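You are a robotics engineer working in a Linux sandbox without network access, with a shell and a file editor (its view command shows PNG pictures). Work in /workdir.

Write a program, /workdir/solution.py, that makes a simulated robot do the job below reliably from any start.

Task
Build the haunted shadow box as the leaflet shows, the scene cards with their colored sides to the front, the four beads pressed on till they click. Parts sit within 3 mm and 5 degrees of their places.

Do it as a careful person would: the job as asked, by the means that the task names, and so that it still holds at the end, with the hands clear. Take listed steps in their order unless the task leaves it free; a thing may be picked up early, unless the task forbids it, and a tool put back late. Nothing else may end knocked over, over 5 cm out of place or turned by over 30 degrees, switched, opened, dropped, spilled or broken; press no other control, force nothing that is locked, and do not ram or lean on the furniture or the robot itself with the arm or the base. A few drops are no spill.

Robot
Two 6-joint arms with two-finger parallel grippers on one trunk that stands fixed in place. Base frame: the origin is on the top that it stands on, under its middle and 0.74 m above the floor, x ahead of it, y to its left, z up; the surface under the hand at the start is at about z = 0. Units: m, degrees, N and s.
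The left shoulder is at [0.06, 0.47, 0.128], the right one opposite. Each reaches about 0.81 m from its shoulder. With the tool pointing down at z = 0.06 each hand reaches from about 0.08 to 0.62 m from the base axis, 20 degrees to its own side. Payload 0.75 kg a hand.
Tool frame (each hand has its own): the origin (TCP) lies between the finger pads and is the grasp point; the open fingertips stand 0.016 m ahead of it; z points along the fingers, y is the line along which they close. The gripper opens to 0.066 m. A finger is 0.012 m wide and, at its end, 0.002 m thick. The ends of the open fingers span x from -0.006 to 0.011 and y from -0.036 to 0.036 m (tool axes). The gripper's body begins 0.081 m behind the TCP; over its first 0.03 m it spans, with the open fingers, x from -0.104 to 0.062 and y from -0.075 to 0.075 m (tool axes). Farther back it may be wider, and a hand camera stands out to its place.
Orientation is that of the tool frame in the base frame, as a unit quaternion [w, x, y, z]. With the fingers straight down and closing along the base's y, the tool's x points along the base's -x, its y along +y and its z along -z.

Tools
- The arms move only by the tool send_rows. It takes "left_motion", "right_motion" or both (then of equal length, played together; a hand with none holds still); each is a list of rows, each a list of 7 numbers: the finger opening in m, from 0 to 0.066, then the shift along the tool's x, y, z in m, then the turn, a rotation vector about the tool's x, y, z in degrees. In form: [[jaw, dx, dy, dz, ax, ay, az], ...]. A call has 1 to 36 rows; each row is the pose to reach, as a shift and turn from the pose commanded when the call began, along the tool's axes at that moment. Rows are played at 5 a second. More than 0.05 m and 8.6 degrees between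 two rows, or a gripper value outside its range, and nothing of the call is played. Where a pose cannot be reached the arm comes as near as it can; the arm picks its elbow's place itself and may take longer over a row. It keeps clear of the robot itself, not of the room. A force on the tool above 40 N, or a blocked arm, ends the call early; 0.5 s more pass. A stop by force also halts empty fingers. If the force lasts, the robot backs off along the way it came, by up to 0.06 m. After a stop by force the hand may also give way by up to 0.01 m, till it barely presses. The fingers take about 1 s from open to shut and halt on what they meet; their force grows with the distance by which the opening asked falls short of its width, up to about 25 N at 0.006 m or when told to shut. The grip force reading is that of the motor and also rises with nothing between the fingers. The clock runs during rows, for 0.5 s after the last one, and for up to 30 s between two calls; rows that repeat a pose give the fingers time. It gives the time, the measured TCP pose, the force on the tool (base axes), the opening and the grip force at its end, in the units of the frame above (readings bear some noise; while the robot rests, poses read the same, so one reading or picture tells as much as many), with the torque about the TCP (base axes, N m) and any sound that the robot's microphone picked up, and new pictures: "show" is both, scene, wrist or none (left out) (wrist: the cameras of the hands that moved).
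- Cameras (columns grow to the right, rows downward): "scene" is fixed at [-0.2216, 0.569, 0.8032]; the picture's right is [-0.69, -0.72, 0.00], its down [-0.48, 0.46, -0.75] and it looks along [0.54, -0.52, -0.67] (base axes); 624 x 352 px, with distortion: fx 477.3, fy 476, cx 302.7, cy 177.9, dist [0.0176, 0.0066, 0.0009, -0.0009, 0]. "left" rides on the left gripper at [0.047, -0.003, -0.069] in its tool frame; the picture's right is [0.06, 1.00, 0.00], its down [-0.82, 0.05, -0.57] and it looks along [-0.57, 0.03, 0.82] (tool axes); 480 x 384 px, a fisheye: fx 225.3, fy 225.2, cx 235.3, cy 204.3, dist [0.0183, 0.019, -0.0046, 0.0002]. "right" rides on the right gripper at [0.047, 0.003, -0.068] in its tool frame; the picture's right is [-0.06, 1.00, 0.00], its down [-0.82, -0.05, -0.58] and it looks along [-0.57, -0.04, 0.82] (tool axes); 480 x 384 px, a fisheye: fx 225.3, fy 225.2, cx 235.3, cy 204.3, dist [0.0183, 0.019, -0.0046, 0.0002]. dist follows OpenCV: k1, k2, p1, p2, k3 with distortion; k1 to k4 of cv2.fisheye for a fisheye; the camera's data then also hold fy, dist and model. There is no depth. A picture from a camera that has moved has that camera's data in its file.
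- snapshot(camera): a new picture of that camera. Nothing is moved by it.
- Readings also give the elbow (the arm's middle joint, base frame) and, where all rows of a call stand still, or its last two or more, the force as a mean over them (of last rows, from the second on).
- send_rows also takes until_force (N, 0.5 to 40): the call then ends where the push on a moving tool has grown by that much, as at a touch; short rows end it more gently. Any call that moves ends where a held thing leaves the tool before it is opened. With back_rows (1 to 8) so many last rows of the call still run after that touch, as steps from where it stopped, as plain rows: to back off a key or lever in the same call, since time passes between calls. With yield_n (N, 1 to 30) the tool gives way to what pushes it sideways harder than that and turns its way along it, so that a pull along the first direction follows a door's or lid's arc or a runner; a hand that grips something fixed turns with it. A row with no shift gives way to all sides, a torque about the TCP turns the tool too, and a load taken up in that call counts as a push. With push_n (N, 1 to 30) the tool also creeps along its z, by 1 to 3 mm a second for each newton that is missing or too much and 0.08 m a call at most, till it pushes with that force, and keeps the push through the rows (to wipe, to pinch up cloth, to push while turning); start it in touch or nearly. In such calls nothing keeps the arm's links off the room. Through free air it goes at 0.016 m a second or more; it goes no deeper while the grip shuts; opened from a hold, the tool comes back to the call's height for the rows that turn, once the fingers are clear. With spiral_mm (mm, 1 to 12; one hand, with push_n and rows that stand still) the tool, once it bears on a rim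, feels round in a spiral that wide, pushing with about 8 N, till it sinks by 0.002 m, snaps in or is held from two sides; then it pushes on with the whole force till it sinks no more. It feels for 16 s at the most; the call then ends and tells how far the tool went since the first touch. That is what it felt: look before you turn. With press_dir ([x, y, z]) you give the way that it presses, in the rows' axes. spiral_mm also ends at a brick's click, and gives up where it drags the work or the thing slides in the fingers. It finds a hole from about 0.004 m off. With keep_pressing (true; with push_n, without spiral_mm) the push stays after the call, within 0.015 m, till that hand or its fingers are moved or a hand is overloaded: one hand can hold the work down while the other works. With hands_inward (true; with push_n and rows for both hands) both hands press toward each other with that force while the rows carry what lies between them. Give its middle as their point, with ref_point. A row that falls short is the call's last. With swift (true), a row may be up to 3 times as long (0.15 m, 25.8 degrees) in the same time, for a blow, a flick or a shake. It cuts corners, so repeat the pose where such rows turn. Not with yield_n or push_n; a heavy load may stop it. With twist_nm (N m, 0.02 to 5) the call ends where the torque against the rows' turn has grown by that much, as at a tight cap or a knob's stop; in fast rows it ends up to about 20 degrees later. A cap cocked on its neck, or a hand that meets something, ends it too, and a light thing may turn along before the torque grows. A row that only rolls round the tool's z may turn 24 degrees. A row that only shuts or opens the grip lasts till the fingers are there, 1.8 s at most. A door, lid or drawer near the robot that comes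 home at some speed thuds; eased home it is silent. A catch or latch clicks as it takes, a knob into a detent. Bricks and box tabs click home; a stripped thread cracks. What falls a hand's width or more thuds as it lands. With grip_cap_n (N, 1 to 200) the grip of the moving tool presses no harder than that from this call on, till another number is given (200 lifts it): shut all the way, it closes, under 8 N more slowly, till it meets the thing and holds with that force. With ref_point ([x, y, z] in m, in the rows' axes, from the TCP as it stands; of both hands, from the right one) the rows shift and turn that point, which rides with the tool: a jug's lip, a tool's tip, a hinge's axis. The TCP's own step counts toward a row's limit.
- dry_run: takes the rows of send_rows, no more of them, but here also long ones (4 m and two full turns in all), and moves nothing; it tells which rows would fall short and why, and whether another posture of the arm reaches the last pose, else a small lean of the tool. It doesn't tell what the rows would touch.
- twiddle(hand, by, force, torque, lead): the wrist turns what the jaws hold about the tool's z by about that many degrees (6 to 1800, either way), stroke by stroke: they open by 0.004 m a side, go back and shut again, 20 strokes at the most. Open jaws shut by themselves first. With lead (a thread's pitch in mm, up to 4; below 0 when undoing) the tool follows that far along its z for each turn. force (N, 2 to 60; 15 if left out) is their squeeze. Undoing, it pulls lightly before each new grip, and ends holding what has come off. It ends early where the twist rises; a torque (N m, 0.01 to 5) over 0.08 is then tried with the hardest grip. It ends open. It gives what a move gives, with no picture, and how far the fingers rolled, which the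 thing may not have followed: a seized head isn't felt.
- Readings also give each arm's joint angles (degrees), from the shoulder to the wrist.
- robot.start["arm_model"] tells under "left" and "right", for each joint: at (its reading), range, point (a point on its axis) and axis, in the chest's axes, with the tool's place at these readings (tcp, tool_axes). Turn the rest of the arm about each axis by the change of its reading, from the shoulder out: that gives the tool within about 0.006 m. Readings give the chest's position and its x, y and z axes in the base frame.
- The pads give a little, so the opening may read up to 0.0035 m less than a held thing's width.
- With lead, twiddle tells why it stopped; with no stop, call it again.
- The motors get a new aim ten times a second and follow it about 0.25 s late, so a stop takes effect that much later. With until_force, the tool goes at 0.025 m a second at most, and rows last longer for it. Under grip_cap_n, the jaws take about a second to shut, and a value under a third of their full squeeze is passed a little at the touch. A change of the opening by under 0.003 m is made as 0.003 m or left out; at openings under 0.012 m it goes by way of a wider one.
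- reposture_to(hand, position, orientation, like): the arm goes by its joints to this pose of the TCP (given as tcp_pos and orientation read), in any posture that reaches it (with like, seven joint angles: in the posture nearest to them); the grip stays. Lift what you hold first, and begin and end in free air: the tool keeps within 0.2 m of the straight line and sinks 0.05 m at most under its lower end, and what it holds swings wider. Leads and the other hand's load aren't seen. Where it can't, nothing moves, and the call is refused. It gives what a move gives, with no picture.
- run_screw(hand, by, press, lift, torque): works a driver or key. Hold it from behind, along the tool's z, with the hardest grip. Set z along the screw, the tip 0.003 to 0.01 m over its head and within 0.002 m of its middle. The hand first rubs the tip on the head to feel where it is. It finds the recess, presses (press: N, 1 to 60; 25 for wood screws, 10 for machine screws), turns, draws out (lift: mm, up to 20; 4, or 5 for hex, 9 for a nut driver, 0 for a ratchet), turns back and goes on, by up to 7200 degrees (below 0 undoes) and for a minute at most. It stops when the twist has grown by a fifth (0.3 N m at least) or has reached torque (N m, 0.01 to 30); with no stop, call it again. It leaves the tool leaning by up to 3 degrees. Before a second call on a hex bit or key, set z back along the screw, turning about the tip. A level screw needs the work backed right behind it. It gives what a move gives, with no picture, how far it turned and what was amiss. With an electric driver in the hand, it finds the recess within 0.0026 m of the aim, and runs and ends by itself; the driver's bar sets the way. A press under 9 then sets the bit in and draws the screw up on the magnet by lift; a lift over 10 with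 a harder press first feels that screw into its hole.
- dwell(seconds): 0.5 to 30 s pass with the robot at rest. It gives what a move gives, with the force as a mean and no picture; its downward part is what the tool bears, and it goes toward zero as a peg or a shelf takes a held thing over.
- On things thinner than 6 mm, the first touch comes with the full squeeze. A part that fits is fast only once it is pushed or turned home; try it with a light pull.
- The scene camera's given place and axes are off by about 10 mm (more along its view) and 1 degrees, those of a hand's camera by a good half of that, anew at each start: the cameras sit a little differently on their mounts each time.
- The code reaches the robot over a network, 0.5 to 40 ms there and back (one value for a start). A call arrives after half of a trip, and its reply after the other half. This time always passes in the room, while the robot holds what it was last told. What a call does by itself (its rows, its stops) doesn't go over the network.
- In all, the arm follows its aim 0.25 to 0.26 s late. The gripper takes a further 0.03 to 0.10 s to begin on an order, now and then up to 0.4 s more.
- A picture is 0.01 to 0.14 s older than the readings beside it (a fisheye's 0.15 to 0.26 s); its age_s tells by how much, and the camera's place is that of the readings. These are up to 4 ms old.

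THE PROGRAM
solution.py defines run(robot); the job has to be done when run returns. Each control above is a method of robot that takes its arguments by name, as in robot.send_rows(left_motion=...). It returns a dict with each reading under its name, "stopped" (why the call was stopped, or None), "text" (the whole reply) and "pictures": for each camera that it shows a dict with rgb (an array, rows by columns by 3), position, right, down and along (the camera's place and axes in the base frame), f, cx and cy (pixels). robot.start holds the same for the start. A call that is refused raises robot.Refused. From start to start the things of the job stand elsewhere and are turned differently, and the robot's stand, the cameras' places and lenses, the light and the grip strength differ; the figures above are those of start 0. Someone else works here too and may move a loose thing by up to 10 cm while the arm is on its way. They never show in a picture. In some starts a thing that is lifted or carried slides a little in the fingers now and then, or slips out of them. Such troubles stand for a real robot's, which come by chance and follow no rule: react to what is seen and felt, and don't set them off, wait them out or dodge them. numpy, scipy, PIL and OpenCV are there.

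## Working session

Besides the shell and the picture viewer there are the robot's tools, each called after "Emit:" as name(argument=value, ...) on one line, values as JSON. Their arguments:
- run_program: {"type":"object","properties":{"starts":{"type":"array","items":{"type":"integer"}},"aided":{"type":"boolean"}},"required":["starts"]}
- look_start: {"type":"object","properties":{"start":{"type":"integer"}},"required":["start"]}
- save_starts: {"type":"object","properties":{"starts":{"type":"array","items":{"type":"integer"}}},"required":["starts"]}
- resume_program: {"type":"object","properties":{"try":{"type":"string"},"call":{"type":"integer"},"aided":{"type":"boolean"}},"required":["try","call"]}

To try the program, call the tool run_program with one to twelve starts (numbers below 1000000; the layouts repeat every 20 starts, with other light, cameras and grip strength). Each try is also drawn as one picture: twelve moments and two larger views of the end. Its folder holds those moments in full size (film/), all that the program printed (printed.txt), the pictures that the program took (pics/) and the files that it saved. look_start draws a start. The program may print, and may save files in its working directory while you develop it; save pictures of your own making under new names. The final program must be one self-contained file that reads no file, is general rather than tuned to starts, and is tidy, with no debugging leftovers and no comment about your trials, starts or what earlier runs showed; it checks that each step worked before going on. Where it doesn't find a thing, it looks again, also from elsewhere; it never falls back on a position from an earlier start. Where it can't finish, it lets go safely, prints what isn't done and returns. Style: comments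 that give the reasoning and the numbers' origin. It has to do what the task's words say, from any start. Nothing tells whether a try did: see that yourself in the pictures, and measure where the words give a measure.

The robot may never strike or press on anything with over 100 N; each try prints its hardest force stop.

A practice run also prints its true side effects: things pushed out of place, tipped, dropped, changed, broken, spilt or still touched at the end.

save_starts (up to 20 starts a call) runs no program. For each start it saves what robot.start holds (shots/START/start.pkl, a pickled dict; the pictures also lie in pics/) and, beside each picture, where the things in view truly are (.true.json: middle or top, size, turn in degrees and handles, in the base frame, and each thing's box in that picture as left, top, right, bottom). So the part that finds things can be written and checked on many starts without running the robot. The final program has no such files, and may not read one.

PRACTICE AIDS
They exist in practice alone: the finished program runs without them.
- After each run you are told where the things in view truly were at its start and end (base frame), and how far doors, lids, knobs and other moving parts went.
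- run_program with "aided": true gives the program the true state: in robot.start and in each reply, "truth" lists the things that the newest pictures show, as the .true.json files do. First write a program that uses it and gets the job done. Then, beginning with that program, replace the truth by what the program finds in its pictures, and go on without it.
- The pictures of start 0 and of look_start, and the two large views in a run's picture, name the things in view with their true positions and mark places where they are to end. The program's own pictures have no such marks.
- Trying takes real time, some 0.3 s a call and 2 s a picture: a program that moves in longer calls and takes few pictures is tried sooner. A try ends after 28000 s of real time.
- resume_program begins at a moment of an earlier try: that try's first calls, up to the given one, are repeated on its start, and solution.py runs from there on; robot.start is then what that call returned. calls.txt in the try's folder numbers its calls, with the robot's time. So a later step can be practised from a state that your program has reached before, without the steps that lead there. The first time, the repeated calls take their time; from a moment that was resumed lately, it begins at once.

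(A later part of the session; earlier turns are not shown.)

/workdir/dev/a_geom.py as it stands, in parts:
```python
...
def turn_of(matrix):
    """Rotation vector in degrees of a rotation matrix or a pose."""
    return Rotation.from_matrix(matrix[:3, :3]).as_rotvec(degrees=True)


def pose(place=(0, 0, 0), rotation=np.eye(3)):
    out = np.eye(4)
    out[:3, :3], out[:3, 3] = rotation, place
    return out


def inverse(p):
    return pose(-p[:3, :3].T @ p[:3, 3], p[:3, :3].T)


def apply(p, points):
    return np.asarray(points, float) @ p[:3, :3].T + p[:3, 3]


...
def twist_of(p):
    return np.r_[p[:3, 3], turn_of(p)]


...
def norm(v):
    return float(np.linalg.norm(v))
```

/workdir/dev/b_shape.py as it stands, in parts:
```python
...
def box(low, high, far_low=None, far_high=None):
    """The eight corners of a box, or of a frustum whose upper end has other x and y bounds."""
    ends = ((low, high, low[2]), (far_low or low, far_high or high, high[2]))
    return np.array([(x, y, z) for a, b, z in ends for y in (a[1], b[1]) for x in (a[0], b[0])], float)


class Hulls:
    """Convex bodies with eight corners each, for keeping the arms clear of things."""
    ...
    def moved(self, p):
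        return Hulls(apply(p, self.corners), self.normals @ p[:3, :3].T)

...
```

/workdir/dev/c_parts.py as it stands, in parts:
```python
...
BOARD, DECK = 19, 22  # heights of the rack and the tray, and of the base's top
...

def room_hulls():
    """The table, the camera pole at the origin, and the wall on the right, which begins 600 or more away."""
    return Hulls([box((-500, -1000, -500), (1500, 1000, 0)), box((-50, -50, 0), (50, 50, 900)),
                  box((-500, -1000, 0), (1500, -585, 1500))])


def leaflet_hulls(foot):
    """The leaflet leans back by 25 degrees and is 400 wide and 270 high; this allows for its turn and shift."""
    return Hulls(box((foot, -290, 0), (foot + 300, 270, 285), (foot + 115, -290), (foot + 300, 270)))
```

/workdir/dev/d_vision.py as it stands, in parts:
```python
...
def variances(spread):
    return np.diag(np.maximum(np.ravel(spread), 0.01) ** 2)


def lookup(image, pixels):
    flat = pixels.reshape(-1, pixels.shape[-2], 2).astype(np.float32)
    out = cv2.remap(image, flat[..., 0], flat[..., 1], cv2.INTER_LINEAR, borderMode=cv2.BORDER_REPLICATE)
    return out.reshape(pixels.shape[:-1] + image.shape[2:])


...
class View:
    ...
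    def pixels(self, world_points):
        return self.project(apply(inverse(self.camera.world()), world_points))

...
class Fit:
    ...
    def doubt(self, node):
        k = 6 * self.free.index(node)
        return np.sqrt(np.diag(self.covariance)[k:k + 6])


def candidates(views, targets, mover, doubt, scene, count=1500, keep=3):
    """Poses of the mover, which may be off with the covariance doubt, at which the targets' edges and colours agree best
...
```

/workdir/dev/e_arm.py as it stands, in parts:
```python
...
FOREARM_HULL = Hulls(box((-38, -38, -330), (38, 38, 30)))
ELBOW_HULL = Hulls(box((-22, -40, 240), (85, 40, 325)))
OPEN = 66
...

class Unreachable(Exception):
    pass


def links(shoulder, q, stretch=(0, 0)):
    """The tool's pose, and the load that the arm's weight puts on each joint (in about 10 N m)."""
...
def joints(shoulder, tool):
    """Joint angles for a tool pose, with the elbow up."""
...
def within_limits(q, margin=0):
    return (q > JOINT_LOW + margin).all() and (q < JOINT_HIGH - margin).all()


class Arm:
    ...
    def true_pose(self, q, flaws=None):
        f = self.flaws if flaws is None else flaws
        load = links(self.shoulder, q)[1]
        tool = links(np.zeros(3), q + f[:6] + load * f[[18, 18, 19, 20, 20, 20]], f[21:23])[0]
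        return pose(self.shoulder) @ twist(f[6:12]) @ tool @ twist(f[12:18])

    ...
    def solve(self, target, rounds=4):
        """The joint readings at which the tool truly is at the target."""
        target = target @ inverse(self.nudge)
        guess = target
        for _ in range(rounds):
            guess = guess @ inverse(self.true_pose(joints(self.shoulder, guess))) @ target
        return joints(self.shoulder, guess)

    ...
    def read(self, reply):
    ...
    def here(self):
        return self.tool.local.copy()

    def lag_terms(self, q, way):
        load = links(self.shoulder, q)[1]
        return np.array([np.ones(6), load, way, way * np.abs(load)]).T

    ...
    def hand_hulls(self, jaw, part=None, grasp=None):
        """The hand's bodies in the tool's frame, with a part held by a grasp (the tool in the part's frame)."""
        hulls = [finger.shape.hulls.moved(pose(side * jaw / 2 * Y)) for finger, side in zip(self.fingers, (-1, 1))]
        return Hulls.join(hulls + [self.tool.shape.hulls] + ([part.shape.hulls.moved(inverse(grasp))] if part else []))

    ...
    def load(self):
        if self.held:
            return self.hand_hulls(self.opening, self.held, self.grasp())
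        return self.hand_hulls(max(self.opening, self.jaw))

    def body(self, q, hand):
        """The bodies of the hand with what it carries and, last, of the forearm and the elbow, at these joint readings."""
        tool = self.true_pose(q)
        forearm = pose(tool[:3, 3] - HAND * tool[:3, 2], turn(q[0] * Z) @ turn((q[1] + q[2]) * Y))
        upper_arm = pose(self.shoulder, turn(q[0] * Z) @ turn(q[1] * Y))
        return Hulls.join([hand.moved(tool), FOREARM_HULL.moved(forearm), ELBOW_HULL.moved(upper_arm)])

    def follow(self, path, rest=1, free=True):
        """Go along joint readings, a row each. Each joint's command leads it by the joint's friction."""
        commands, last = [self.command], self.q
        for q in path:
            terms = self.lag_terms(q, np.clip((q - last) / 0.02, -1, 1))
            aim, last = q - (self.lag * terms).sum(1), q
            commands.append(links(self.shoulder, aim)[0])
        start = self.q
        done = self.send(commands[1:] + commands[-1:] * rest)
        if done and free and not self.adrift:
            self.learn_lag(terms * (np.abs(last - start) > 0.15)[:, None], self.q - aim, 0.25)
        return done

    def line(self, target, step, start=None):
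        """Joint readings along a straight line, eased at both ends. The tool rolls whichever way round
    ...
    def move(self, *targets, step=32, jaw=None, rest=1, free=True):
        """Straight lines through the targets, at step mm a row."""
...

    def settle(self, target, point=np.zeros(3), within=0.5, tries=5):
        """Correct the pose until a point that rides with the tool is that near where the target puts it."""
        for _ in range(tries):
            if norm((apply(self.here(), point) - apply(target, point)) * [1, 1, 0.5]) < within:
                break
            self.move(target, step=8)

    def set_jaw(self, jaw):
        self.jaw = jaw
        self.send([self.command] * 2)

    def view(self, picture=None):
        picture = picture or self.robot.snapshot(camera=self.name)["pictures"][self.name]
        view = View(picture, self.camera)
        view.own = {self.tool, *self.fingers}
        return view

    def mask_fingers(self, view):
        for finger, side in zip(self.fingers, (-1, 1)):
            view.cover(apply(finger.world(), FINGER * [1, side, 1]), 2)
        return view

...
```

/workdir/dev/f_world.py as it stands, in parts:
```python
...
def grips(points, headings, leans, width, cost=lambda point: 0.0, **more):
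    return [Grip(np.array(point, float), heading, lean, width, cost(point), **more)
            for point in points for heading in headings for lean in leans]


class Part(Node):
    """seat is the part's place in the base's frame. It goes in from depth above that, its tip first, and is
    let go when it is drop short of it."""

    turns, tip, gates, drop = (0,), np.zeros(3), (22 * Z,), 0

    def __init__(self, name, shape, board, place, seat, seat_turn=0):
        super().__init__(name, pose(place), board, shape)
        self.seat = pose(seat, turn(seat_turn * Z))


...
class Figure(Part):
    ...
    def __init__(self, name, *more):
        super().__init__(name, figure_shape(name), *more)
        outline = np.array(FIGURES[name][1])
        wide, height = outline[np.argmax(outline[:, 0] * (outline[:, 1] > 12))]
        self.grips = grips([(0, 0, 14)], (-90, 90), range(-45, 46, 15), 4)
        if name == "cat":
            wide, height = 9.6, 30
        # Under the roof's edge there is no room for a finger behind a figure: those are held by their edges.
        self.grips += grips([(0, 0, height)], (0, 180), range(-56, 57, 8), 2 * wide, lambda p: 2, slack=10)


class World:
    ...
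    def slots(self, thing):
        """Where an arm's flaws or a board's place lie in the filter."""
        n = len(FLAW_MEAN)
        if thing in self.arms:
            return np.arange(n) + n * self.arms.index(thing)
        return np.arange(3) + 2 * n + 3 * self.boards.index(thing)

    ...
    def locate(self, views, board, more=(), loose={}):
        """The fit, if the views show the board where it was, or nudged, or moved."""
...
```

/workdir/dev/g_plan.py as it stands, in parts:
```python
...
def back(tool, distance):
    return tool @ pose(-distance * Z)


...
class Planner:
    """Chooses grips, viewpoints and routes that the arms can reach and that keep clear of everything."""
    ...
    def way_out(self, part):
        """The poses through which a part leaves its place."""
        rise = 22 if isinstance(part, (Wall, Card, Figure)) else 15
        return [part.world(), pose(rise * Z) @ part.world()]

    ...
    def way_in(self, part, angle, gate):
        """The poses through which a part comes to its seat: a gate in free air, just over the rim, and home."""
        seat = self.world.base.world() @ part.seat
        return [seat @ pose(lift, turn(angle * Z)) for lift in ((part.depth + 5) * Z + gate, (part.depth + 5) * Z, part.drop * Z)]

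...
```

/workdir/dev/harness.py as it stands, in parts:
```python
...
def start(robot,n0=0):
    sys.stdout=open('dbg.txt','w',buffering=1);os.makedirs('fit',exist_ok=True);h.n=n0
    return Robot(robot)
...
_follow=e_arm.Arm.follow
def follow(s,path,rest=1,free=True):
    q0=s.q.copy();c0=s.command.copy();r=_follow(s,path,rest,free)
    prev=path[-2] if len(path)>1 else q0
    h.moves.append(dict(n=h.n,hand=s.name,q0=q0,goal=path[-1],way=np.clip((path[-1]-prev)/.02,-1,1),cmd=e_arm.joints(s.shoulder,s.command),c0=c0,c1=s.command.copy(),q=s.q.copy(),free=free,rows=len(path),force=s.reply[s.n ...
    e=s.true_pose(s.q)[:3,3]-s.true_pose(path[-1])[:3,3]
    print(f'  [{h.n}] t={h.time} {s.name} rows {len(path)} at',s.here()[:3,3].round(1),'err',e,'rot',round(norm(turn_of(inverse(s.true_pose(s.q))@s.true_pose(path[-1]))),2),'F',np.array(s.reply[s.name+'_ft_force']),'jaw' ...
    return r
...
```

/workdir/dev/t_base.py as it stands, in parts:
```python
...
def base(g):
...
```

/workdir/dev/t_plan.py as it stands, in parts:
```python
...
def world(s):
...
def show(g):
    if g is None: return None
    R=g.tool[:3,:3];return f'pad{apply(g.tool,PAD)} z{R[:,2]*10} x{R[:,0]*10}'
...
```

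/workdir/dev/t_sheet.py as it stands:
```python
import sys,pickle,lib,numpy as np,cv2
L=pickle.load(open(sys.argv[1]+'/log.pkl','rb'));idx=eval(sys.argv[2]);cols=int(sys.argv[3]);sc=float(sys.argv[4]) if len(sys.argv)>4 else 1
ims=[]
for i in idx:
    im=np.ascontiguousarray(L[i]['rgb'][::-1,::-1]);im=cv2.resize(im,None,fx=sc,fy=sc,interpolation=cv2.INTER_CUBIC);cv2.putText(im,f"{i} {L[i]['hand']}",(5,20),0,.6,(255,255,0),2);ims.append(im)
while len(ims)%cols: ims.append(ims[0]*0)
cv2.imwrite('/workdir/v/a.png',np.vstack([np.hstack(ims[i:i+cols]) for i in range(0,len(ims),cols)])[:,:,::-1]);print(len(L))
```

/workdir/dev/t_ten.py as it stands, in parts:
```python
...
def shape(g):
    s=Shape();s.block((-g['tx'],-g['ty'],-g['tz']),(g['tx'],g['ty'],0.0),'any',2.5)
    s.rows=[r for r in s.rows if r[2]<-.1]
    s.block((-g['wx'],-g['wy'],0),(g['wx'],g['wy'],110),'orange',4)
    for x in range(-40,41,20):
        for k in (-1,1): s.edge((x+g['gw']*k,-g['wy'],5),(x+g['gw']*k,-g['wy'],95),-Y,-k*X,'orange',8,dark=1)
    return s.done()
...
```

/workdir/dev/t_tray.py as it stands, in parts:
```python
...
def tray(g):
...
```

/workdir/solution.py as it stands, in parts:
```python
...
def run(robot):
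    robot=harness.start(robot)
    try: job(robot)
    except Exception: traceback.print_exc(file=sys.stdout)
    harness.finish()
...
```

```bash
cd /workdir/dev; cat > t_a.py <<'E'
from t_plan import *
def why(P,arm,tools,hand,without):
    w=P.world;out=[]
    nodes=[n for n in w.boards+w.parts if n is not without]
    obs={f'{n.name}':n.shape.hulls.moved(n.world()) for n in nodes[::-1]}
    obs.update({f'bead{k}':b.shape.hulls.moved(b.world()) for k,b in enumerate(w.beads) if b is not without})
    obs.update({f'room{k}':Hulls(c) for k,c in enumerate(w.room.corners)})
    worst=(99,)
    for i,t in enumerate(tools):
        q=arm.solve(t,2)
        if not within_limits(q,3): return f'limit {i} {q}'
        b=arm.body(q,hand)
        for k,o in obs.items():
            for j,c in enumerate(b.corners):
                g=Hulls(c).gap(o);worst=min(worst,(round(float(g),1),i,k,j))
    return worst
for s in eval(sys.argv[1]):
    w=world(s);P=Planner(w);print('start',s,twist_of(w.base.local)[[0,1,5]],twist_of(w.tray.local)[[0,1,5]])
    for part in w.parts:
        if part.name in ('ghost','cat','pumpkin'):
            print(part.name)
            for g in part.grips:
                if g.width>5 and 0.1<g.tool[0,2]:
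                    arm=w.right;tool=part.world()@g.tool;hand=arm.hand_hulls(g.jaw)
                    way=P.way_in(part,0,part.gates[0])
                    print('  ',show(g)[14:],why(P,arm,[back(tool,60),back(tool,25)]+[p@g.tool for p in P.way_out(part)],hand,part),'|',why(P,arm,[p@g.tool for p in way]+[back(way[-1]@g.tool,40)],hand,part))
        part.parent,part.local=w.base,part.seat.copy()
E
python t_a.py "[0,3]"
```

```text
start 0 [336. -47.   4.] [ 326.2 -317.8    8. ]
pumpkin
   .] z[ 1.4  0.  -9.9] x[-9.9  0.  -1.4] (6.0, 2, 'roof', 4) | (-10.7, 1, 'roof', 1)
   .] z[ 2.8  0.  -9.6] x[-9.6  0.  -2.8] (7.6, 2, 'tray', 0) | (-0.5, 1, 'roof', 1)
   .] z[ 4.1  0.  -9.1] x[-9.1  0.  -4.1] (7.1, 2, 'tray', 0) | (7.1, 2, 'base', 0)
   .] z[ 5.3  0.  -8.5] x[-8.5  0.  -5.3] (6.8, 2, 'tray', 0) | (6.8, 2, 'base', 0)
   .] z[ 6.4  0.  -7.7] x[-7.7  0.  -6.4] (6.7, 2, 'tray', 0) | (-8.1, 3, 'room1', 8)
   .] z[ 7.4  0.  -6.7] x[-6.7  0.  -7.4] (6.7, 2, 'tray', 0) | (-20.4, 3, 'room1', 9)
   .] z[ 8.3  0.  -5.6] x[-5.6  0.  -8.3] (6.8, 2, 'tray', 0) | (-31.2, 3, 'room1', 9)
   .] z[ 8.3 -0.  -5.6] x[ 5.6 -0.   8.3] (-3.0, 2, 'room0', 6) | (-31.5, 3, 'room1', 9)
   .] z[ 7.4 -0.  -6.7] x[ 6.7 -0.   7.4] (6.6, 2, 'tray', 0) | (-25.1, 3, 'room1', 9)
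   .] z[ 6.4 -0.  -7.7] x[ 7.7 -0.   6.4] (6.6, 2, 'tray', 0) | (-13.1, 3, 'room1', 8)
   .] z[ 5.3 -0.  -8.5] x[ 8.5 -0.   5.3] (6.8, 2, 'tray', 0) | (-2.4, 3, 'room1', 6)
   .] z[ 4.1 -0.  -9.1] x[ 9.1 -0.   4.1] (7.1, 2, 'tray', 0) | (-0.2, 2, 'roof', 5)
   .] z[ 2.8 -0.  -9.6] x[ 9.6 -0.   2.8] (7.5, 2, 'tray', 0) | (-7.0, 2, 'roof', 5)
   .] z[ 1.4 -0.  -9.9] x[ 9.9 -0.   1.4] (8.1, 2, 'tray', 0) | (-11.9, 2, 'roof', 5)
ghost
   .] z[ 1.4  0.  -9.9] x[-9.9  0.  -1.4] (10.7, 2, 'bat', 0) | (-9.5, 2, 'roof', 1)
   .] z[ 2.8  0.  -9.6] x[-9.6  0.  -2.8] (-14.5, 0, 'room2', 10) | (0.7, 1, 'roof', 0)
   .] z[ 4.1  0.  -9.1] x[-9.1  0.  -4.1] (-43.8, 0, 'room2', 10) | (5.3, 2, 'pumpkin', 0)
   .] z[ 5.3  0.  -8.5] x[-8.5  0.  -5.3] (-75.7, 0, 'room2', 10) | (5.0, 2, 'pumpkin', 0)
   .] z[ 6.4  0.  -7.7] x[-7.7  0.  -6.4] (-105.0, 0, 'room2', 10) | (-11.7, 3, 'room1', 8)
   .] z[ 7.4  0.  -6.7] x[-6.7  0.  -7.4] (-119.5, 0, 'room2', 10) | (-36.9, 3, 'room1', 8)
   .] z[ 8.3  0.  -5.6] x[-5.6  0.  -8.3] limit 0 [ 85.2 -36.8 169.7 -70.4  59.  123.2] | (-57.6, 3, 'room1', 8)
   .] z[ 8.3 -0.  -5.6] x[ 5.6 -0.   8.3] limit 0 [ 88.2 -34.6 170.6 -70.8  60.2 -52.3] | (-61.3, 3, 'room1', 8)
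   .] z[ 7.4 -0.  -6.7] x[ 6.7 -0.   7.4] (-118.9, 0, 'room2', 10) | (-41.3, 3, 'room1', 8)
   .] z[ 6.4 -0.  -7.7] x[ 7.7 -0.   6.4] (-110.1, 0, 'room2', 10) | (-18.8, 3, 'room1', 6)
   .] z[ 5.3 -0.  -8.5] x[ 8.5 -0.   5.3] (-82.7, 0, 'room2', 10) | (-6.0, 3, 'room1', 6)
   .] z[ 4.1 -0.  -9.1] x[ 9.1 -0.   4.1] (-50.7, 0, 'room2', 10) | (5.3, 2, 'pumpkin', 2)
   .] z[ 2.8 -0.  -9.6] x[ 9.6 -0.   2.8] (-20.7, 0, 'room2', 10) | (3.6, 2, 'roof', 5)
   .] z[ 1.4 -0.  -9.9] x[ 9.9 -0.   1.4] (5.8, 0, 'room2', 10) | (-1.0, 2, 'roof', 5)
cat
   .] z[ 1.4  0.  -9.9] x[-9.9  0.  -1.4] (12.4, 0, 'room2', 10) | (-10.2, 2, 'roof', 1)
   .] z[ 2.8  0.  -9.6] x[-9.6  0.  -2.8] (-12.5, 0, 'room2', 10) | (0.3, 2, 'roof', 1)
   .] z[ 4.1  0.  -9.1] x[-9.1  0.  -4.1] (-36.0, 0, 'room2', 10) | (9.5, 0, 'roof', 0)
   .] z[ 5.3  0.  -8.5] x[-8.5  0.  -5.3] (-54.2, 0, 'room2', 10) | (12.7, 0, 'base', 0)
   .] z[ 6.4  0.  -7.7] x[-7.7  0.  -6.4] (-61.3, 0, 'room2', 10) | (12.6, 0, 'base', 0)
   .] z[ 7.4  0.  -6.7] x[-6.7  0.  -7.4] (-51.0, 0, 'room2', 10) | (12.6, 0, 'base', 0)
   .] z[ 8.3  0.  -5.6] x[-5.6  0.  -8.3] (-19.0, 0, 'room2', 10) | (12.7, 0, 'base', 0)
   .] z[ 8.3 -0.  -5.6] x[ 5.6 -0.   8.3] (-11.0, 0, 'room2', 10) | (12.8, 0, 'base', 2)
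   .] z[ 7.4 -0.  -6.7] x[ 6.7 -0.   7.4] (-45.7, 0, 'room2', 10) | (12.7, 0, 'base', 2)
   .] z[ 6.4 -0.  -7.7] x[ 7.7 -0.   6.4] (-60.8, 0, 'room2', 10) | (12.7, 0, 'base', 2)
   .] z[ 5.3 -0.  -8.5] x[ 8.5 -0.   5.3] (-57.0, 0, 'room2', 10) | (12.8, 0, 'base', 2)
   .] z[ 4.1 -0.  -9.1] x[ 9.1 -0.   4.1] (-40.6, 0, 'room2', 10) | (10.5, 2, 'bead3', 5)
   .] z[ 2.8 -0.  -9.6] x[ 9.6 -0.   2.8] (-17.9, 0, 'room2', 10) | (8.4, 2, 'roof', 5)
   .] z[ 1.4 -0.  -9.9] x[ 9.9 -0.   1.4] (6.9, 0, 'room2', 10) | (1.4, 2, 'roof', 1)
start 3 [292. -31.   8.] [ 316.3 -296.3   -3. ]
pumpkin
   .] z[ 1.4  0.  -9.9] x[-9.9  0.  -1.4] (-13.3, 2, 'roof', 4) | (-10.7, 1, 'roof', 1)
   .] z[ 2.8  0.  -9.6] x[-9.6  0.  -2.8] (-15.0, 2, 'roof', 4) | (-0.5, 1, 'roof', 1)
   .] z[ 4.1  0.  -9.1] x[-9.1  0.  -4.1] (-15.0, 2, 'roof', 4) | (7.1, 2, 'base', 0)
   .] z[ 5.3  0.  -8.5] x[-8.5  0.  -5.3] (-15.0, 2, 'roof', 4) | (-21.1, 3, 'room1', 8)
   .] z[ 6.4  0.  -7.7] x[-7.7  0.  -6.4] (-6.2, 2, 'roof', 4) | (-31.3, 3, 'room1', 9)
   .] z[ 7.4  0.  -6.7] x[-6.7  0.  -7.4] (3.3, 1, 'roof', 3) | (-33.2, 2, 'room1', 9)
   .] z[ 8.3  0.  -5.6] x[-5.6  0.  -8.3] (3.3, 3, 'roof', 3) | (-32.8, 2, 'room1', 9)
   .] z[ 8.3 -0.  -5.6] x[ 5.6 -0.   8.3] (-3.0, 2, 'room0', 6) | (-32.8, 2, 'room1', 9)
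   .] z[ 7.4 -0.  -6.7] x[ 6.7 -0.   7.4] (3.3, 3, 'roof', 1) | (-33.3, 2, 'room1', 9)
   .] z[ 6.4 -0.  -7.7] x[ 7.7 -0.   6.4] (-1.2, 2, 'roof', 4) | (-31.4, 3, 'room1', 9)
   .] z[ 5.3 -0.  -8.5] x[ 8.5 -0.   5.3] (-12.8, 2, 'roof', 4) | (-21.1, 3, 'room1', 8)
   .] z[ 4.1 -0.  -9.1] x[ 9.1 -0.   4.1] (-15.0, 2, 'roof', 4) | (-9.1, 0, 'room1', 6)
   .] z[ 2.8 -0.  -9.6] x[ 9.6 -0.   2.8] (-15.0, 2, 'roof', 4) | (-9.1, 3, 'room1', 6)
   .] z[ 1.4 -0.  -9.9] x[ 9.9 -0.   1.4] (-14.6, 2, 'roof', 4) | (-11.9, 2, 'roof', 5)
ghost
   .] z[ 1.4  0.  -9.9] x[-9.9  0.  -1.4] (1.8, 0, 'room2', 10) | (-9.5, 2, 'roof', 1)
   .] z[ 2.8  0.  -9.6] x[-9.6  0.  -2.8] (-23.5, 0, 'room2', 10) | (0.7, 1, 'roof', 0)
   .] z[ 4.1  0.  -9.1] x[-9.1  0.  -4.1] (-46.4, 0, 'room2', 10) | (1.8, 3, 'room1', 8)
   .] z[ 5.3  0.  -8.5] x[-8.5  0.  -5.3] (-60.9, 0, 'room2', 10) | (-30.7, 3, 'room1', 8)
   .] z[ 6.4  0.  -7.7] x[-7.7  0.  -6.4] (-60.1, 0, 'room2', 10) | (-59.7, 3, 'room1', 8)
   .] z[ 7.4  0.  -6.7] x[-6.7  0.  -7.4] (-39.0, 0, 'room2', 10) | (-73.7, 3, 'room1', 9)
   .] z[ 8.3  0.  -5.6] x[-5.6  0.  -8.3] (-1.6, 0, 'room2', 10) | (-80.5, 3, 'room1', 9)
   .] z[ 8.3 -0.  -5.6] x[ 5.6 -0.   8.3] (8.0, 0, 'room2', 10) | (-80.5, 3, 'room1', 9)
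   .] z[ 7.4 -0.  -6.7] x[ 6.7 -0.   7.4] (-31.3, 0, 'room2', 10) | (-78.6, 3, 'room1', 9)
   .] z[ 6.4 -0.  -7.7] x[ 7.7 -0.   6.4] (-57.3, 0, 'room2', 10) | (-64.7, 3, 'room1', 8)
   .] z[ 5.3 -0.  -8.5] x[ 8.5 -0.   5.3] (-62.3, 0, 'room2', 10) | (-53.2, 3, 'room1', 6)
   .] z[ 4.1 -0.  -9.1] x[ 9.1 -0.   4.1] (-50.6, 0, 'room2', 10) | (-36.6, 3, 'room1', 6)
   .] z[ 2.8 -0.  -9.6] x[ 9.6 -0.   2.8] (-29.0, 0, 'room2', 10) | (-16.4, 3, 'room1', 6)
   .] z[ 1.4 -0.  -9.9] x[ 9.9 -0.   1.4] (-3.8, 0, 'room2', 10) | (-1.0, 2, 'roof', 5)
cat
   .] z[ 1.4  0.  -9.9] x[-9.9  0.  -1.4] (24.1, 2, 'tray', 0) | (-10.2, 2, 'roof', 1)
   .] z[ 2.8  0.  -9.6] x[-9.6  0.  -2.8] (9.8, 0, 'room2', 10) | (0.3, 2, 'roof', 1)
   .] z[ 4.1  0.  -9.1] x[-9.1  0.  -4.1] (-2.0, 0, 'room2', 10) | (9.5, 0, 'roof', 0)
   .] z[ 5.3  0.  -8.5] x[-8.5  0.  -5.3] (-4.9, 0, 'room2', 10) | (12.7, 0, 'base', 0)
   .] z[ 6.4  0.  -7.7] x[-7.7  0.  -6.4] (3.9, 0, 'room2', 10) | (12.6, 0, 'base', 0)
   .] z[ 7.4  0.  -6.7] x[-6.7  0.  -7.4] (22.7, 2, 'tray', 0) | (12.6, 0, 'base', 0)
   .] z[ 8.3  0.  -5.6] x[-5.6  0.  -8.3] (22.8, 2, 'tray', 0) | (11.5, 3, 'room1', 4)
   .] z[ 8.3 -0.  -5.6] x[ 5.6 -0.   8.3] (13.0, 2, 'room0', 6) | (7.9, 3, 'room1', 4)
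   .] z[ 7.4 -0.  -6.7] x[ 6.7 -0.   7.4] (22.6, 2, 'tray', 0) | (12.7, 0, 'base', 2)
   .] z[ 6.4 -0.  -7.7] x[ 7.7 -0.   6.4] (7.6, 0, 'room2', 10) | (12.7, 0, 'base', 2)
   .] z[ 5.3 -0.  -8.5] x[ 8.5 -0.   5.3] (-4.1, 0, 'room2', 10) | (12.8, 0, 'base', 2)
   .] z[ 4.1 -0.  -9.1] x[ 9.1 -0.   4.1] (-3.5, 0, 'room2', 10) | (10.5, 2, 'bead3', 5)
   .] z[ 2.8 -0.  -9.6] x[ 9.6 -0.   2.8] (6.6, 0, 'room2', 10) | (8.4, 2, 'roof', 5)
   .] z[ 1.4 -0.  -9.9] x[ 9.9 -0.   1.4] (22.9, 0, 'room2', 10) | (1.4, 2, 'roof', 1)
```

```bash
cd /workdir/dev; cat > t_b.py <<'E'
import pickle,cv2,numpy as np
ims=[]
for s in (0,1,3,14,17,18):
    S=pickle.load(open(f'../shots/{s}/start.pkl','rb'));p=S['pictures']['scene']
    im=np.ascontiguousarray(p['rgb']).copy()
    R=np.array([p['right'],p['down'],p['along']]);c=np.array(p['position'])
    def px(P):
        q=R@(np.array(P)-c);return (int(p['cx']+p['f']*q[0]/q[2]),int(p['cy']+p['f']*q[1]/q[2]))
    cv2.line(im,px((0,0,0)),px((0,0,.4)),(0,255,0),1)
    cv2.line(im,px((0,0,0.03)),px((-.12,0,.45)),(255,0,0),1)
    a=np.linspace(0,6.28,30)
    for z,r,x in ((0,.045,0),(.2,.02,-.0486),(.35,.02,-.0914)): cv2.polylines(im,[np.array([px((x+r*np.cos(t),r*np.sin(t),z)) for t in a])],True,(255,255,0))
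    ims.append(im)
cv2.imwrite('../v/a.png',np.vstack([np.hstack(ims[i:i+3]) for i in range(0,6,3)])[:,:,::-1])
E
python t_b.py
```

```text
(no output)
```

View /workdir/v/a.png

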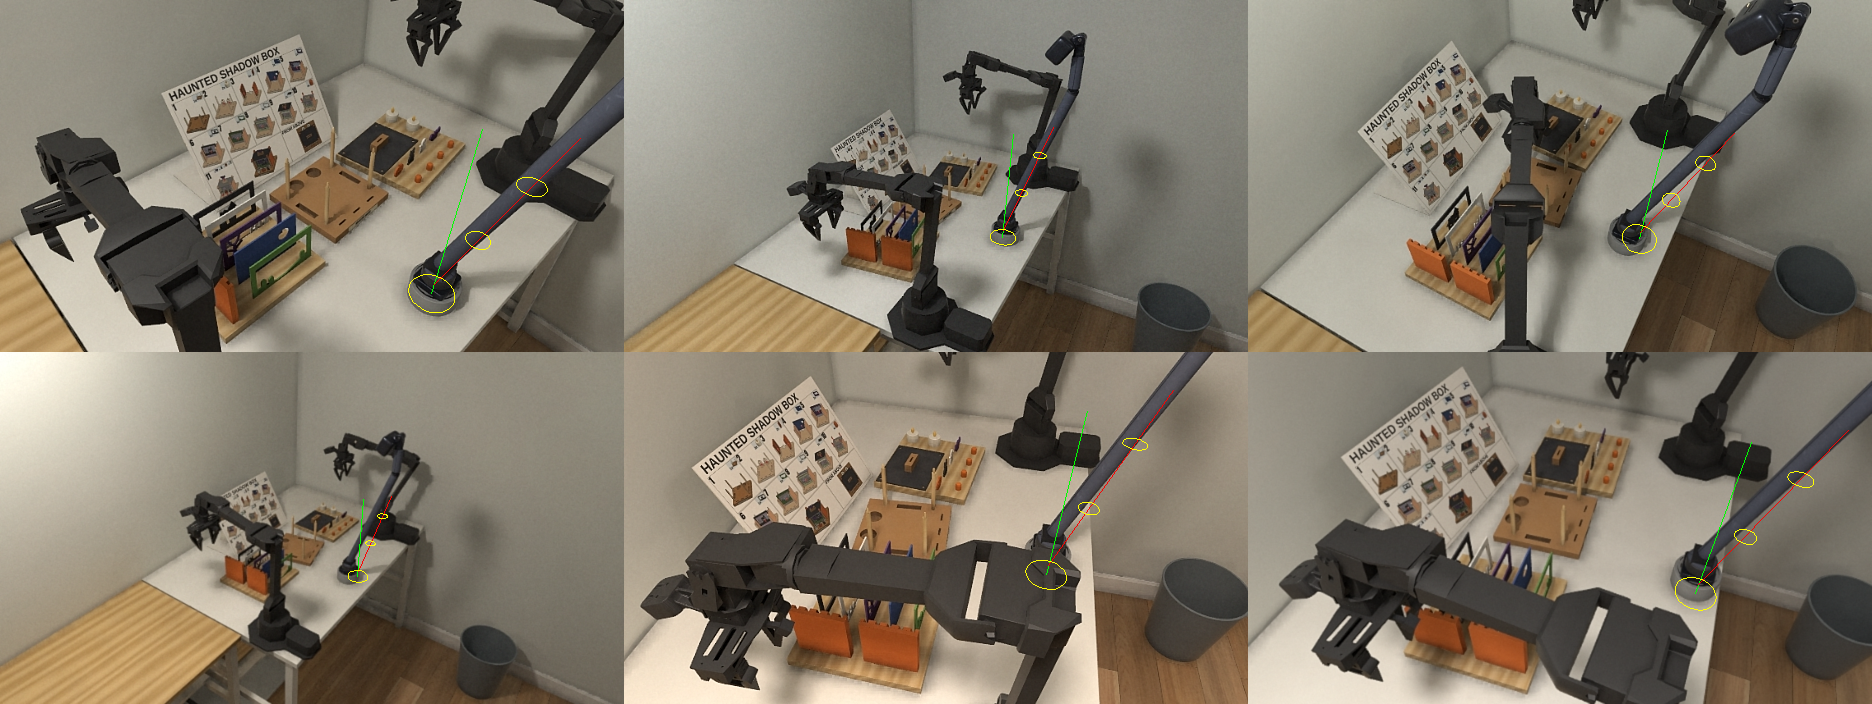

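```bash
cd /workdir/dev; cat > t_b.py <<'E'
from t_plan import *
for s in range(20):
    w=world(s);print(s,*[twist_of(b.local)[[0,1,5]] for b in w.boards],np.mean([b.local[:2,3] for b in w.boards],0))
E
python t_b.py; python t_sheet.py ../runs/012_start5 "[1,5,6,11,12,22]" 3 1.2
```

```text
0 [336. -47.   4.] [323. 230.   0.] [ 326.2 -317.8    8. ] [328.4 -44.9]
1 [340. -28.  -7.] [316.1 241.7   8. ] [ 324.2 -328.8    8. ] [326.8 -38.4]
2 [289. -36.  -1.] [323. 245.   0.] [ 312.4 -320.1   -1. ] [308.1 -37. ]
3 [292. -31.   8.] [323. 230.   0.] [ 316.3 -296.3   -3. ] [310.4 -32.4]
4 [382. -24.  11.] [372.6 242.   -1. ] [ 377.5 -298.5    4. ] [377.4 -26.8]
5 [293. -34.   1.] [323. 230.   0.] [ 309.8 -317.6   -8. ] [308.6 -40.5]
6 [296. -38.  -4.] [327.7 227.8  -6. ] [ 329.6 -297.9    1. ] [317.8 -36. ]
7 [289. -33.   3.] [326.3 230.7  -7. ] [ 319.8 -306.6    3. ] [311.7 -36.3]
8 [329. -36.   6.] [323. 230.   0.] [ 315.8 -309.4   -4. ] [322.6 -38.5]
9 [353. -37.   0.] [324.8 236.   -3. ] [ 324.7 -315.5   -6. ] [334.2 -38.8]
10 [332. -36.  11.] [321.2 241.   -2. ] [ 326.2 -325.8    2. ] [326.5 -40.3]
11 [315. -38.   9.] [323.7 228.8  -6. ] [ 323.3 -325.6   -9. ] [320.7 -44.9]
12 [343. -45. -12.] [373. 230.   0.] [ 373. -325.    0.] [363.  -46.7]
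13 [287. -34.  -3.] [328. 239.   0.] [ 316.2 -306.4   -5. ] [310.4 -33.8]
14 [310. -41.  13.] [323. 230.   0.] [ 326.4 -338.1   -1. ] [319.8 -49.7]
15 [323. -19.   2.] [327.2 243.    3. ] [ 323.4 -319.1   -1. ] [324.5 -31.7]
16 [310. -41.   1.] [323. 230.   0.] [ 303. -291.    0.] [312. -34.]
17 [333. -21.   6.] [323. 230.   0.] [ 325.8 -304.4   -4. ] [327.3 -31.8]
18 [370. -64.   4.] [377.2 236.    3. ] [ 374.5 -328.5    4. ] [373.9 -52.2]
19 [297. -60.   2.] [323. 230.   0.] [ 317.2 -319.3    5. ] [312.4 -49.8]
85
```

View /workdir/v/a.png

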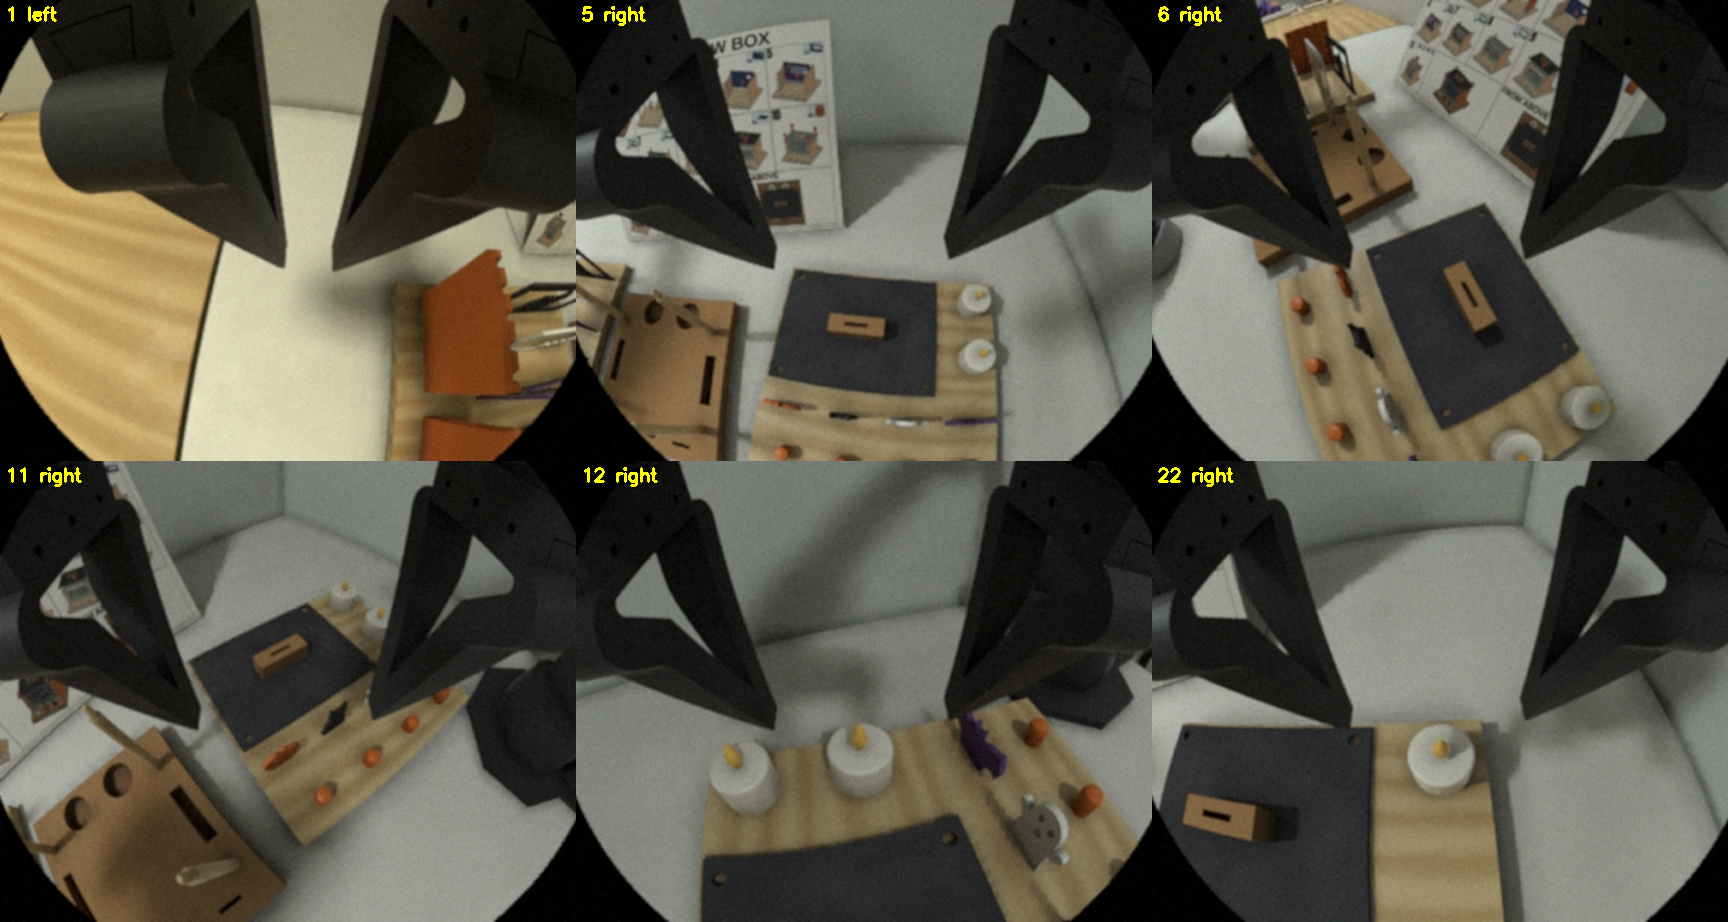

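```bash
cd /workdir/dev; cat > t_b.py <<'E'
from t_plan import *
ims=[]
for s in range(20):
    w=world(s);a=w.right;p=a.robot.start['pictures']['right']
    cov=variances([6,6,6,.5,.5,.5]);v=a.view(p);a.camera.local=candidates([v],a.fingers,a.camera,cov,[])[0];Fit([v],a.fingers,[a.camera],cov,[]).run()
    for b in w.boards: i=w.slots(b);w.doubt[i,i]=.3
    v=a.mask_fingers(a.view(p));v.arm=a;f=w.locate([v],w.tray,w.on(w.base))
    xs,ys=np.meshgrid(np.arange(750,-50,-2.),np.arange(-500,-720,-1.),indexing='ij')
    px=v.pixels(np.dstack([xs,ys,0*xs]));im=np.clip(lookup(v.rgb,px)*300-80,0,255).astype(np.uint8)
    for y in (100,150): im[::6,y]=(255,0,0)
    cv2.putText(im,f'{s} {"ok" if f else "no"}',(5,20),0,.6,(255,255,0),2);ims.append(im[:,40:200])
cv2.imwrite('../v/a.png',np.vstack([np.hstack(ims[i:i+10]) for i in range(0,20,10)])[:,:,::-1])
E
python t_b.py
```

```text
(no output)
```

View /workdir/v/a.png

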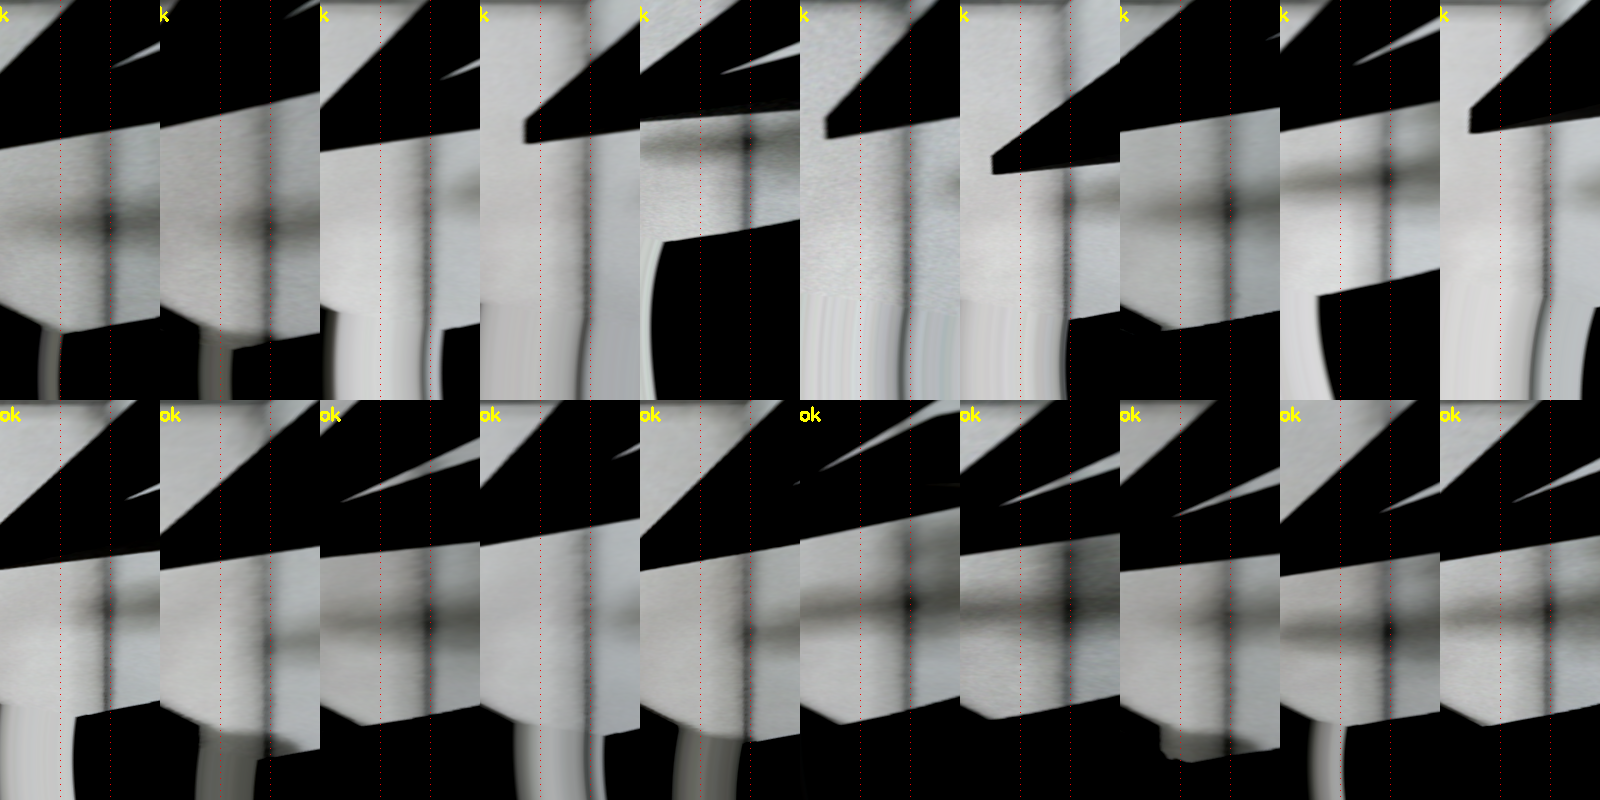

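```bash
cd /workdir/dev; cat > ed.py <<'E'
def sub(f,a,b,n=1):
    s=open(f).read();assert a in s,(f,a);open(f,'w').write(s.replace(a,b) if n==0 else s.replace(a,b,n))
def between(f,a,b,new):
    s=open(f).read();i=s.index(a);j=s.index(b,i) if b else len(s);open(f,'w').write(s[:i]+new+s[j:])
E
python - <<'E'
from ed import *
between('c_parts.py','def room_hulls','def leaflet_hulls','''def room_hulls():
    """The table, the robot's mast, which leans back from its foot, and the wall 650 to the right."""
    return Hulls([box((-500, -1000, -500), (1500, 1000, 0)), box((-52, -52, 0), (52, 52, 100)),
                  box((-35, -32, 100), (32, 32, 560), (-180, -32), (-105, 32)), box((-500, -1000, 0), (1500, -644, 1500))])


''')
sub('e_arm.py','box((-22, -40, 240), (85, 40, 325))','box((-16, -62, 240), (85, 62, 320))')
E
(python t_plan.py "range(10)" > /tmp/p1.txt &  python t_plan.py "range(10,20)" > /tmp/p2.txt; wait); cat /tmp/p1.txt /tmp/p2.txt | grep -v "card\|bead .* [5-8]\.[0-9] " | cut -c1-100
```

```text
start 0 [336. -47.   4.]
start 1 [340. -28.  -7.]
start 2 [289. -36.  -1.]
start 3 [292. -31.   8.]
  pumpkin      relay   inf None None 0.5s
start 4 [382. -24.  11.]
start 5 [293. -34.   1.]
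  pumpkin      direct  12.1 right pad[ 0.  0. 14.] z[ 4.1  0.  -9.1] x[-9.1  0.  -4.1] 0.2s
start 6 [296. -38.  -4.]
  pumpkin      relay   inf None None 0.5s
start 7 [289. -33.   3.]
start 8 [329. -36.   6.]
start 9 [353. -37.   0.]
start 10 [332. -36.  11.]
start 11 [315. -38.   9.]
  pumpkin      relay   inf None None 0.5s
start 12 [343. -45. -12.]
start 13 [287. -34.  -3.]
  pumpkin      relay   inf None None 0.5s
start 14 [310. -41.  13.]
start 15 [323. -19.   2.]
start 16 [310. -41.   1.]
  pumpkin      relay   inf None None 0.4s
start 17 [333. -21.   6.]
start 18 [370. -64.   4.]
start 19 [297. -60.   2.]
```

```bash
cd /workdir/dev; python - <<'E'
from ed import *
sub('e_arm.py','''

class Unreachable''','''
# Degrees that each joint gives per N m, from pressing the fingers on the table.
GIVE = np.array([0.2, 0.2, 0.2, 1.1, 1.1, 1.1])


class Unreachable''')
sub('e_arm.py','''    def follow(self, path, rest=1, free=True):
        """Go along joint readings, a row each. Each joint's command leads it by the joint's friction."""
        commands, last = [self.command], self.q
        for q in path:
            terms = self.lag_terms(q, np.clip((q - last) / 0.02, -1, 1))
            aim, last = q - (self.lag * terms).sum(1), q
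            commands.append(links(self.shoulder, aim)[0])''','''    def levers(self, q, point):
        """How a point that rides with the tool shifts, and how the tool turns, per degree of each joint."""
        poses = [self.true_pose(q + step) @ pose(point) for step in np.vstack([np.zeros(6), 0.01 * np.eye(6)])]
        return np.array([np.r_[p[:3, 3] - poses[0][:3, 3], turn_of(p @ inverse(poses[0]))] for p in poses[1:]]).T / 0.01

    def follow(self, path, rest=1, free=True, lead=0):
        """Go along joint readings, a row each. Each joint's command leads it by the joint's friction, and
        in the end by lead as well."""
        commands, last = [self.command], self.q
        for k, q in enumerate(path):
            terms = self.lag_terms(q, np.clip((q - last) / 0.02, -1, 1))
            aim, last = q - (self.lag * terms).sum(1), q
            commands.append(links(self.shoulder, aim + lead * (k + 1) / len(path))[0])''')
between('e_arm.py','    def settle','    def set_jaw','''    def settle(self, target, point, within=0.5, tries=5):
        """Correct the pose until a point that rides with the tool is that near, seen from above, to where the
        target puts it. The big joints stick and jump, so the wrist makes up the last 2.5 mm."""
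        for _ in range(tries):
            miss = np.r_[apply(target, point) - apply(self.here(), point), turn_of(target @ inverse(self.here()))]
            if norm(miss[:2]) > 2.5 or abs(miss[2]) > 2.5 or norm(miss[3:]) > 1.5:
                self.move(target, step=8)
            elif norm(miss[:2]) > within or abs(miss[5]) > 0.8 * within + 0.1:
                levers = self.levers(self.q, point)[[0, 1, 5], 3:]
                self.follow([self.q + np.r_[0, 0, 0, np.linalg.solve(levers.T @ levers + 0.02 * np.eye(3), levers.T @ miss[[0, 1, 5]])]])
            else:
                break

    def press(self, target, point, force):
        """Go to the target and lean on it straight down. The joints are springs: each is told to go past
        by what it gives under its share of the force."""
        q = self.solve(target)
        torque = np.degrees(self.levers(q, point)[2]) * -force / 1000
        return self.follow(np.linspace(self.q, q, 5)[1:], rest=2, free=False, lead=GIVE * torque)

    def relax(self):
        """Stay here and take the strain off the joints."""
        self.follow([self.q], free=False)

''')
sub('harness.py','''def follow(s,path,rest=1,free=True):
    q0=s.q.copy();c0=s.command.copy();r=_follow(s,path,rest,free)''','''def follow(s,path,rest=1,free=True,lead=0):
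    q0=s.q.copy();c0=s.command.copy();r=_follow(s,path,rest,free,lead)''')
sub('f_world.py','''        self.grips += grips([(0, 0, height)], (0, 180), range(-56, 57, 8), 2 * wide, lambda p: 2, slack=10)''','''        self.grips += grips([(0, 0, height)], (0, 180), range(-56, 57, 8), 2 * wide, lambda p: 2, slack=10)
        self.spare_grips = grips([(0, 0, -7)], (-90, 90), range(120, 241, 20), 4, lambda p: -9)''')
sub('f_world.py','turns, tip, gates, drop = (0,), np.zeros(3), (22 * Z,), 0','turns, tip, gates, drop, spare_grips = (0,), np.zeros(3), (22 * Z,), 0, []')
E
sed -n '/def relay_grip/,/def route/p' g_plan.py
```

```text
    def relay_grip(self, part):
        """The best arm and grip to take a part that the other hand will seat."""
        best = (np.inf, None, None)
        for arm in self.world.arms:
            picks = sorted(((g.cost + self.pick_strain(arm, part, g), g) for g in part.grips), key=lambda p: p[0])
            wanted = self.seatable(arm.other, part) if picks[0][0] < np.inf else []
            for cost, grip in picks:
                if wanted and cost + wanted[0][0] < best[0] - 1:
                    best = min(best, (cost + self.meeting(arm, part, grip.tool, grip.jaw, wanted[:12])[0], arm, grip), key=lambda b: b[0])
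        return best

    def route(self, arm, goal, partner=True):
```

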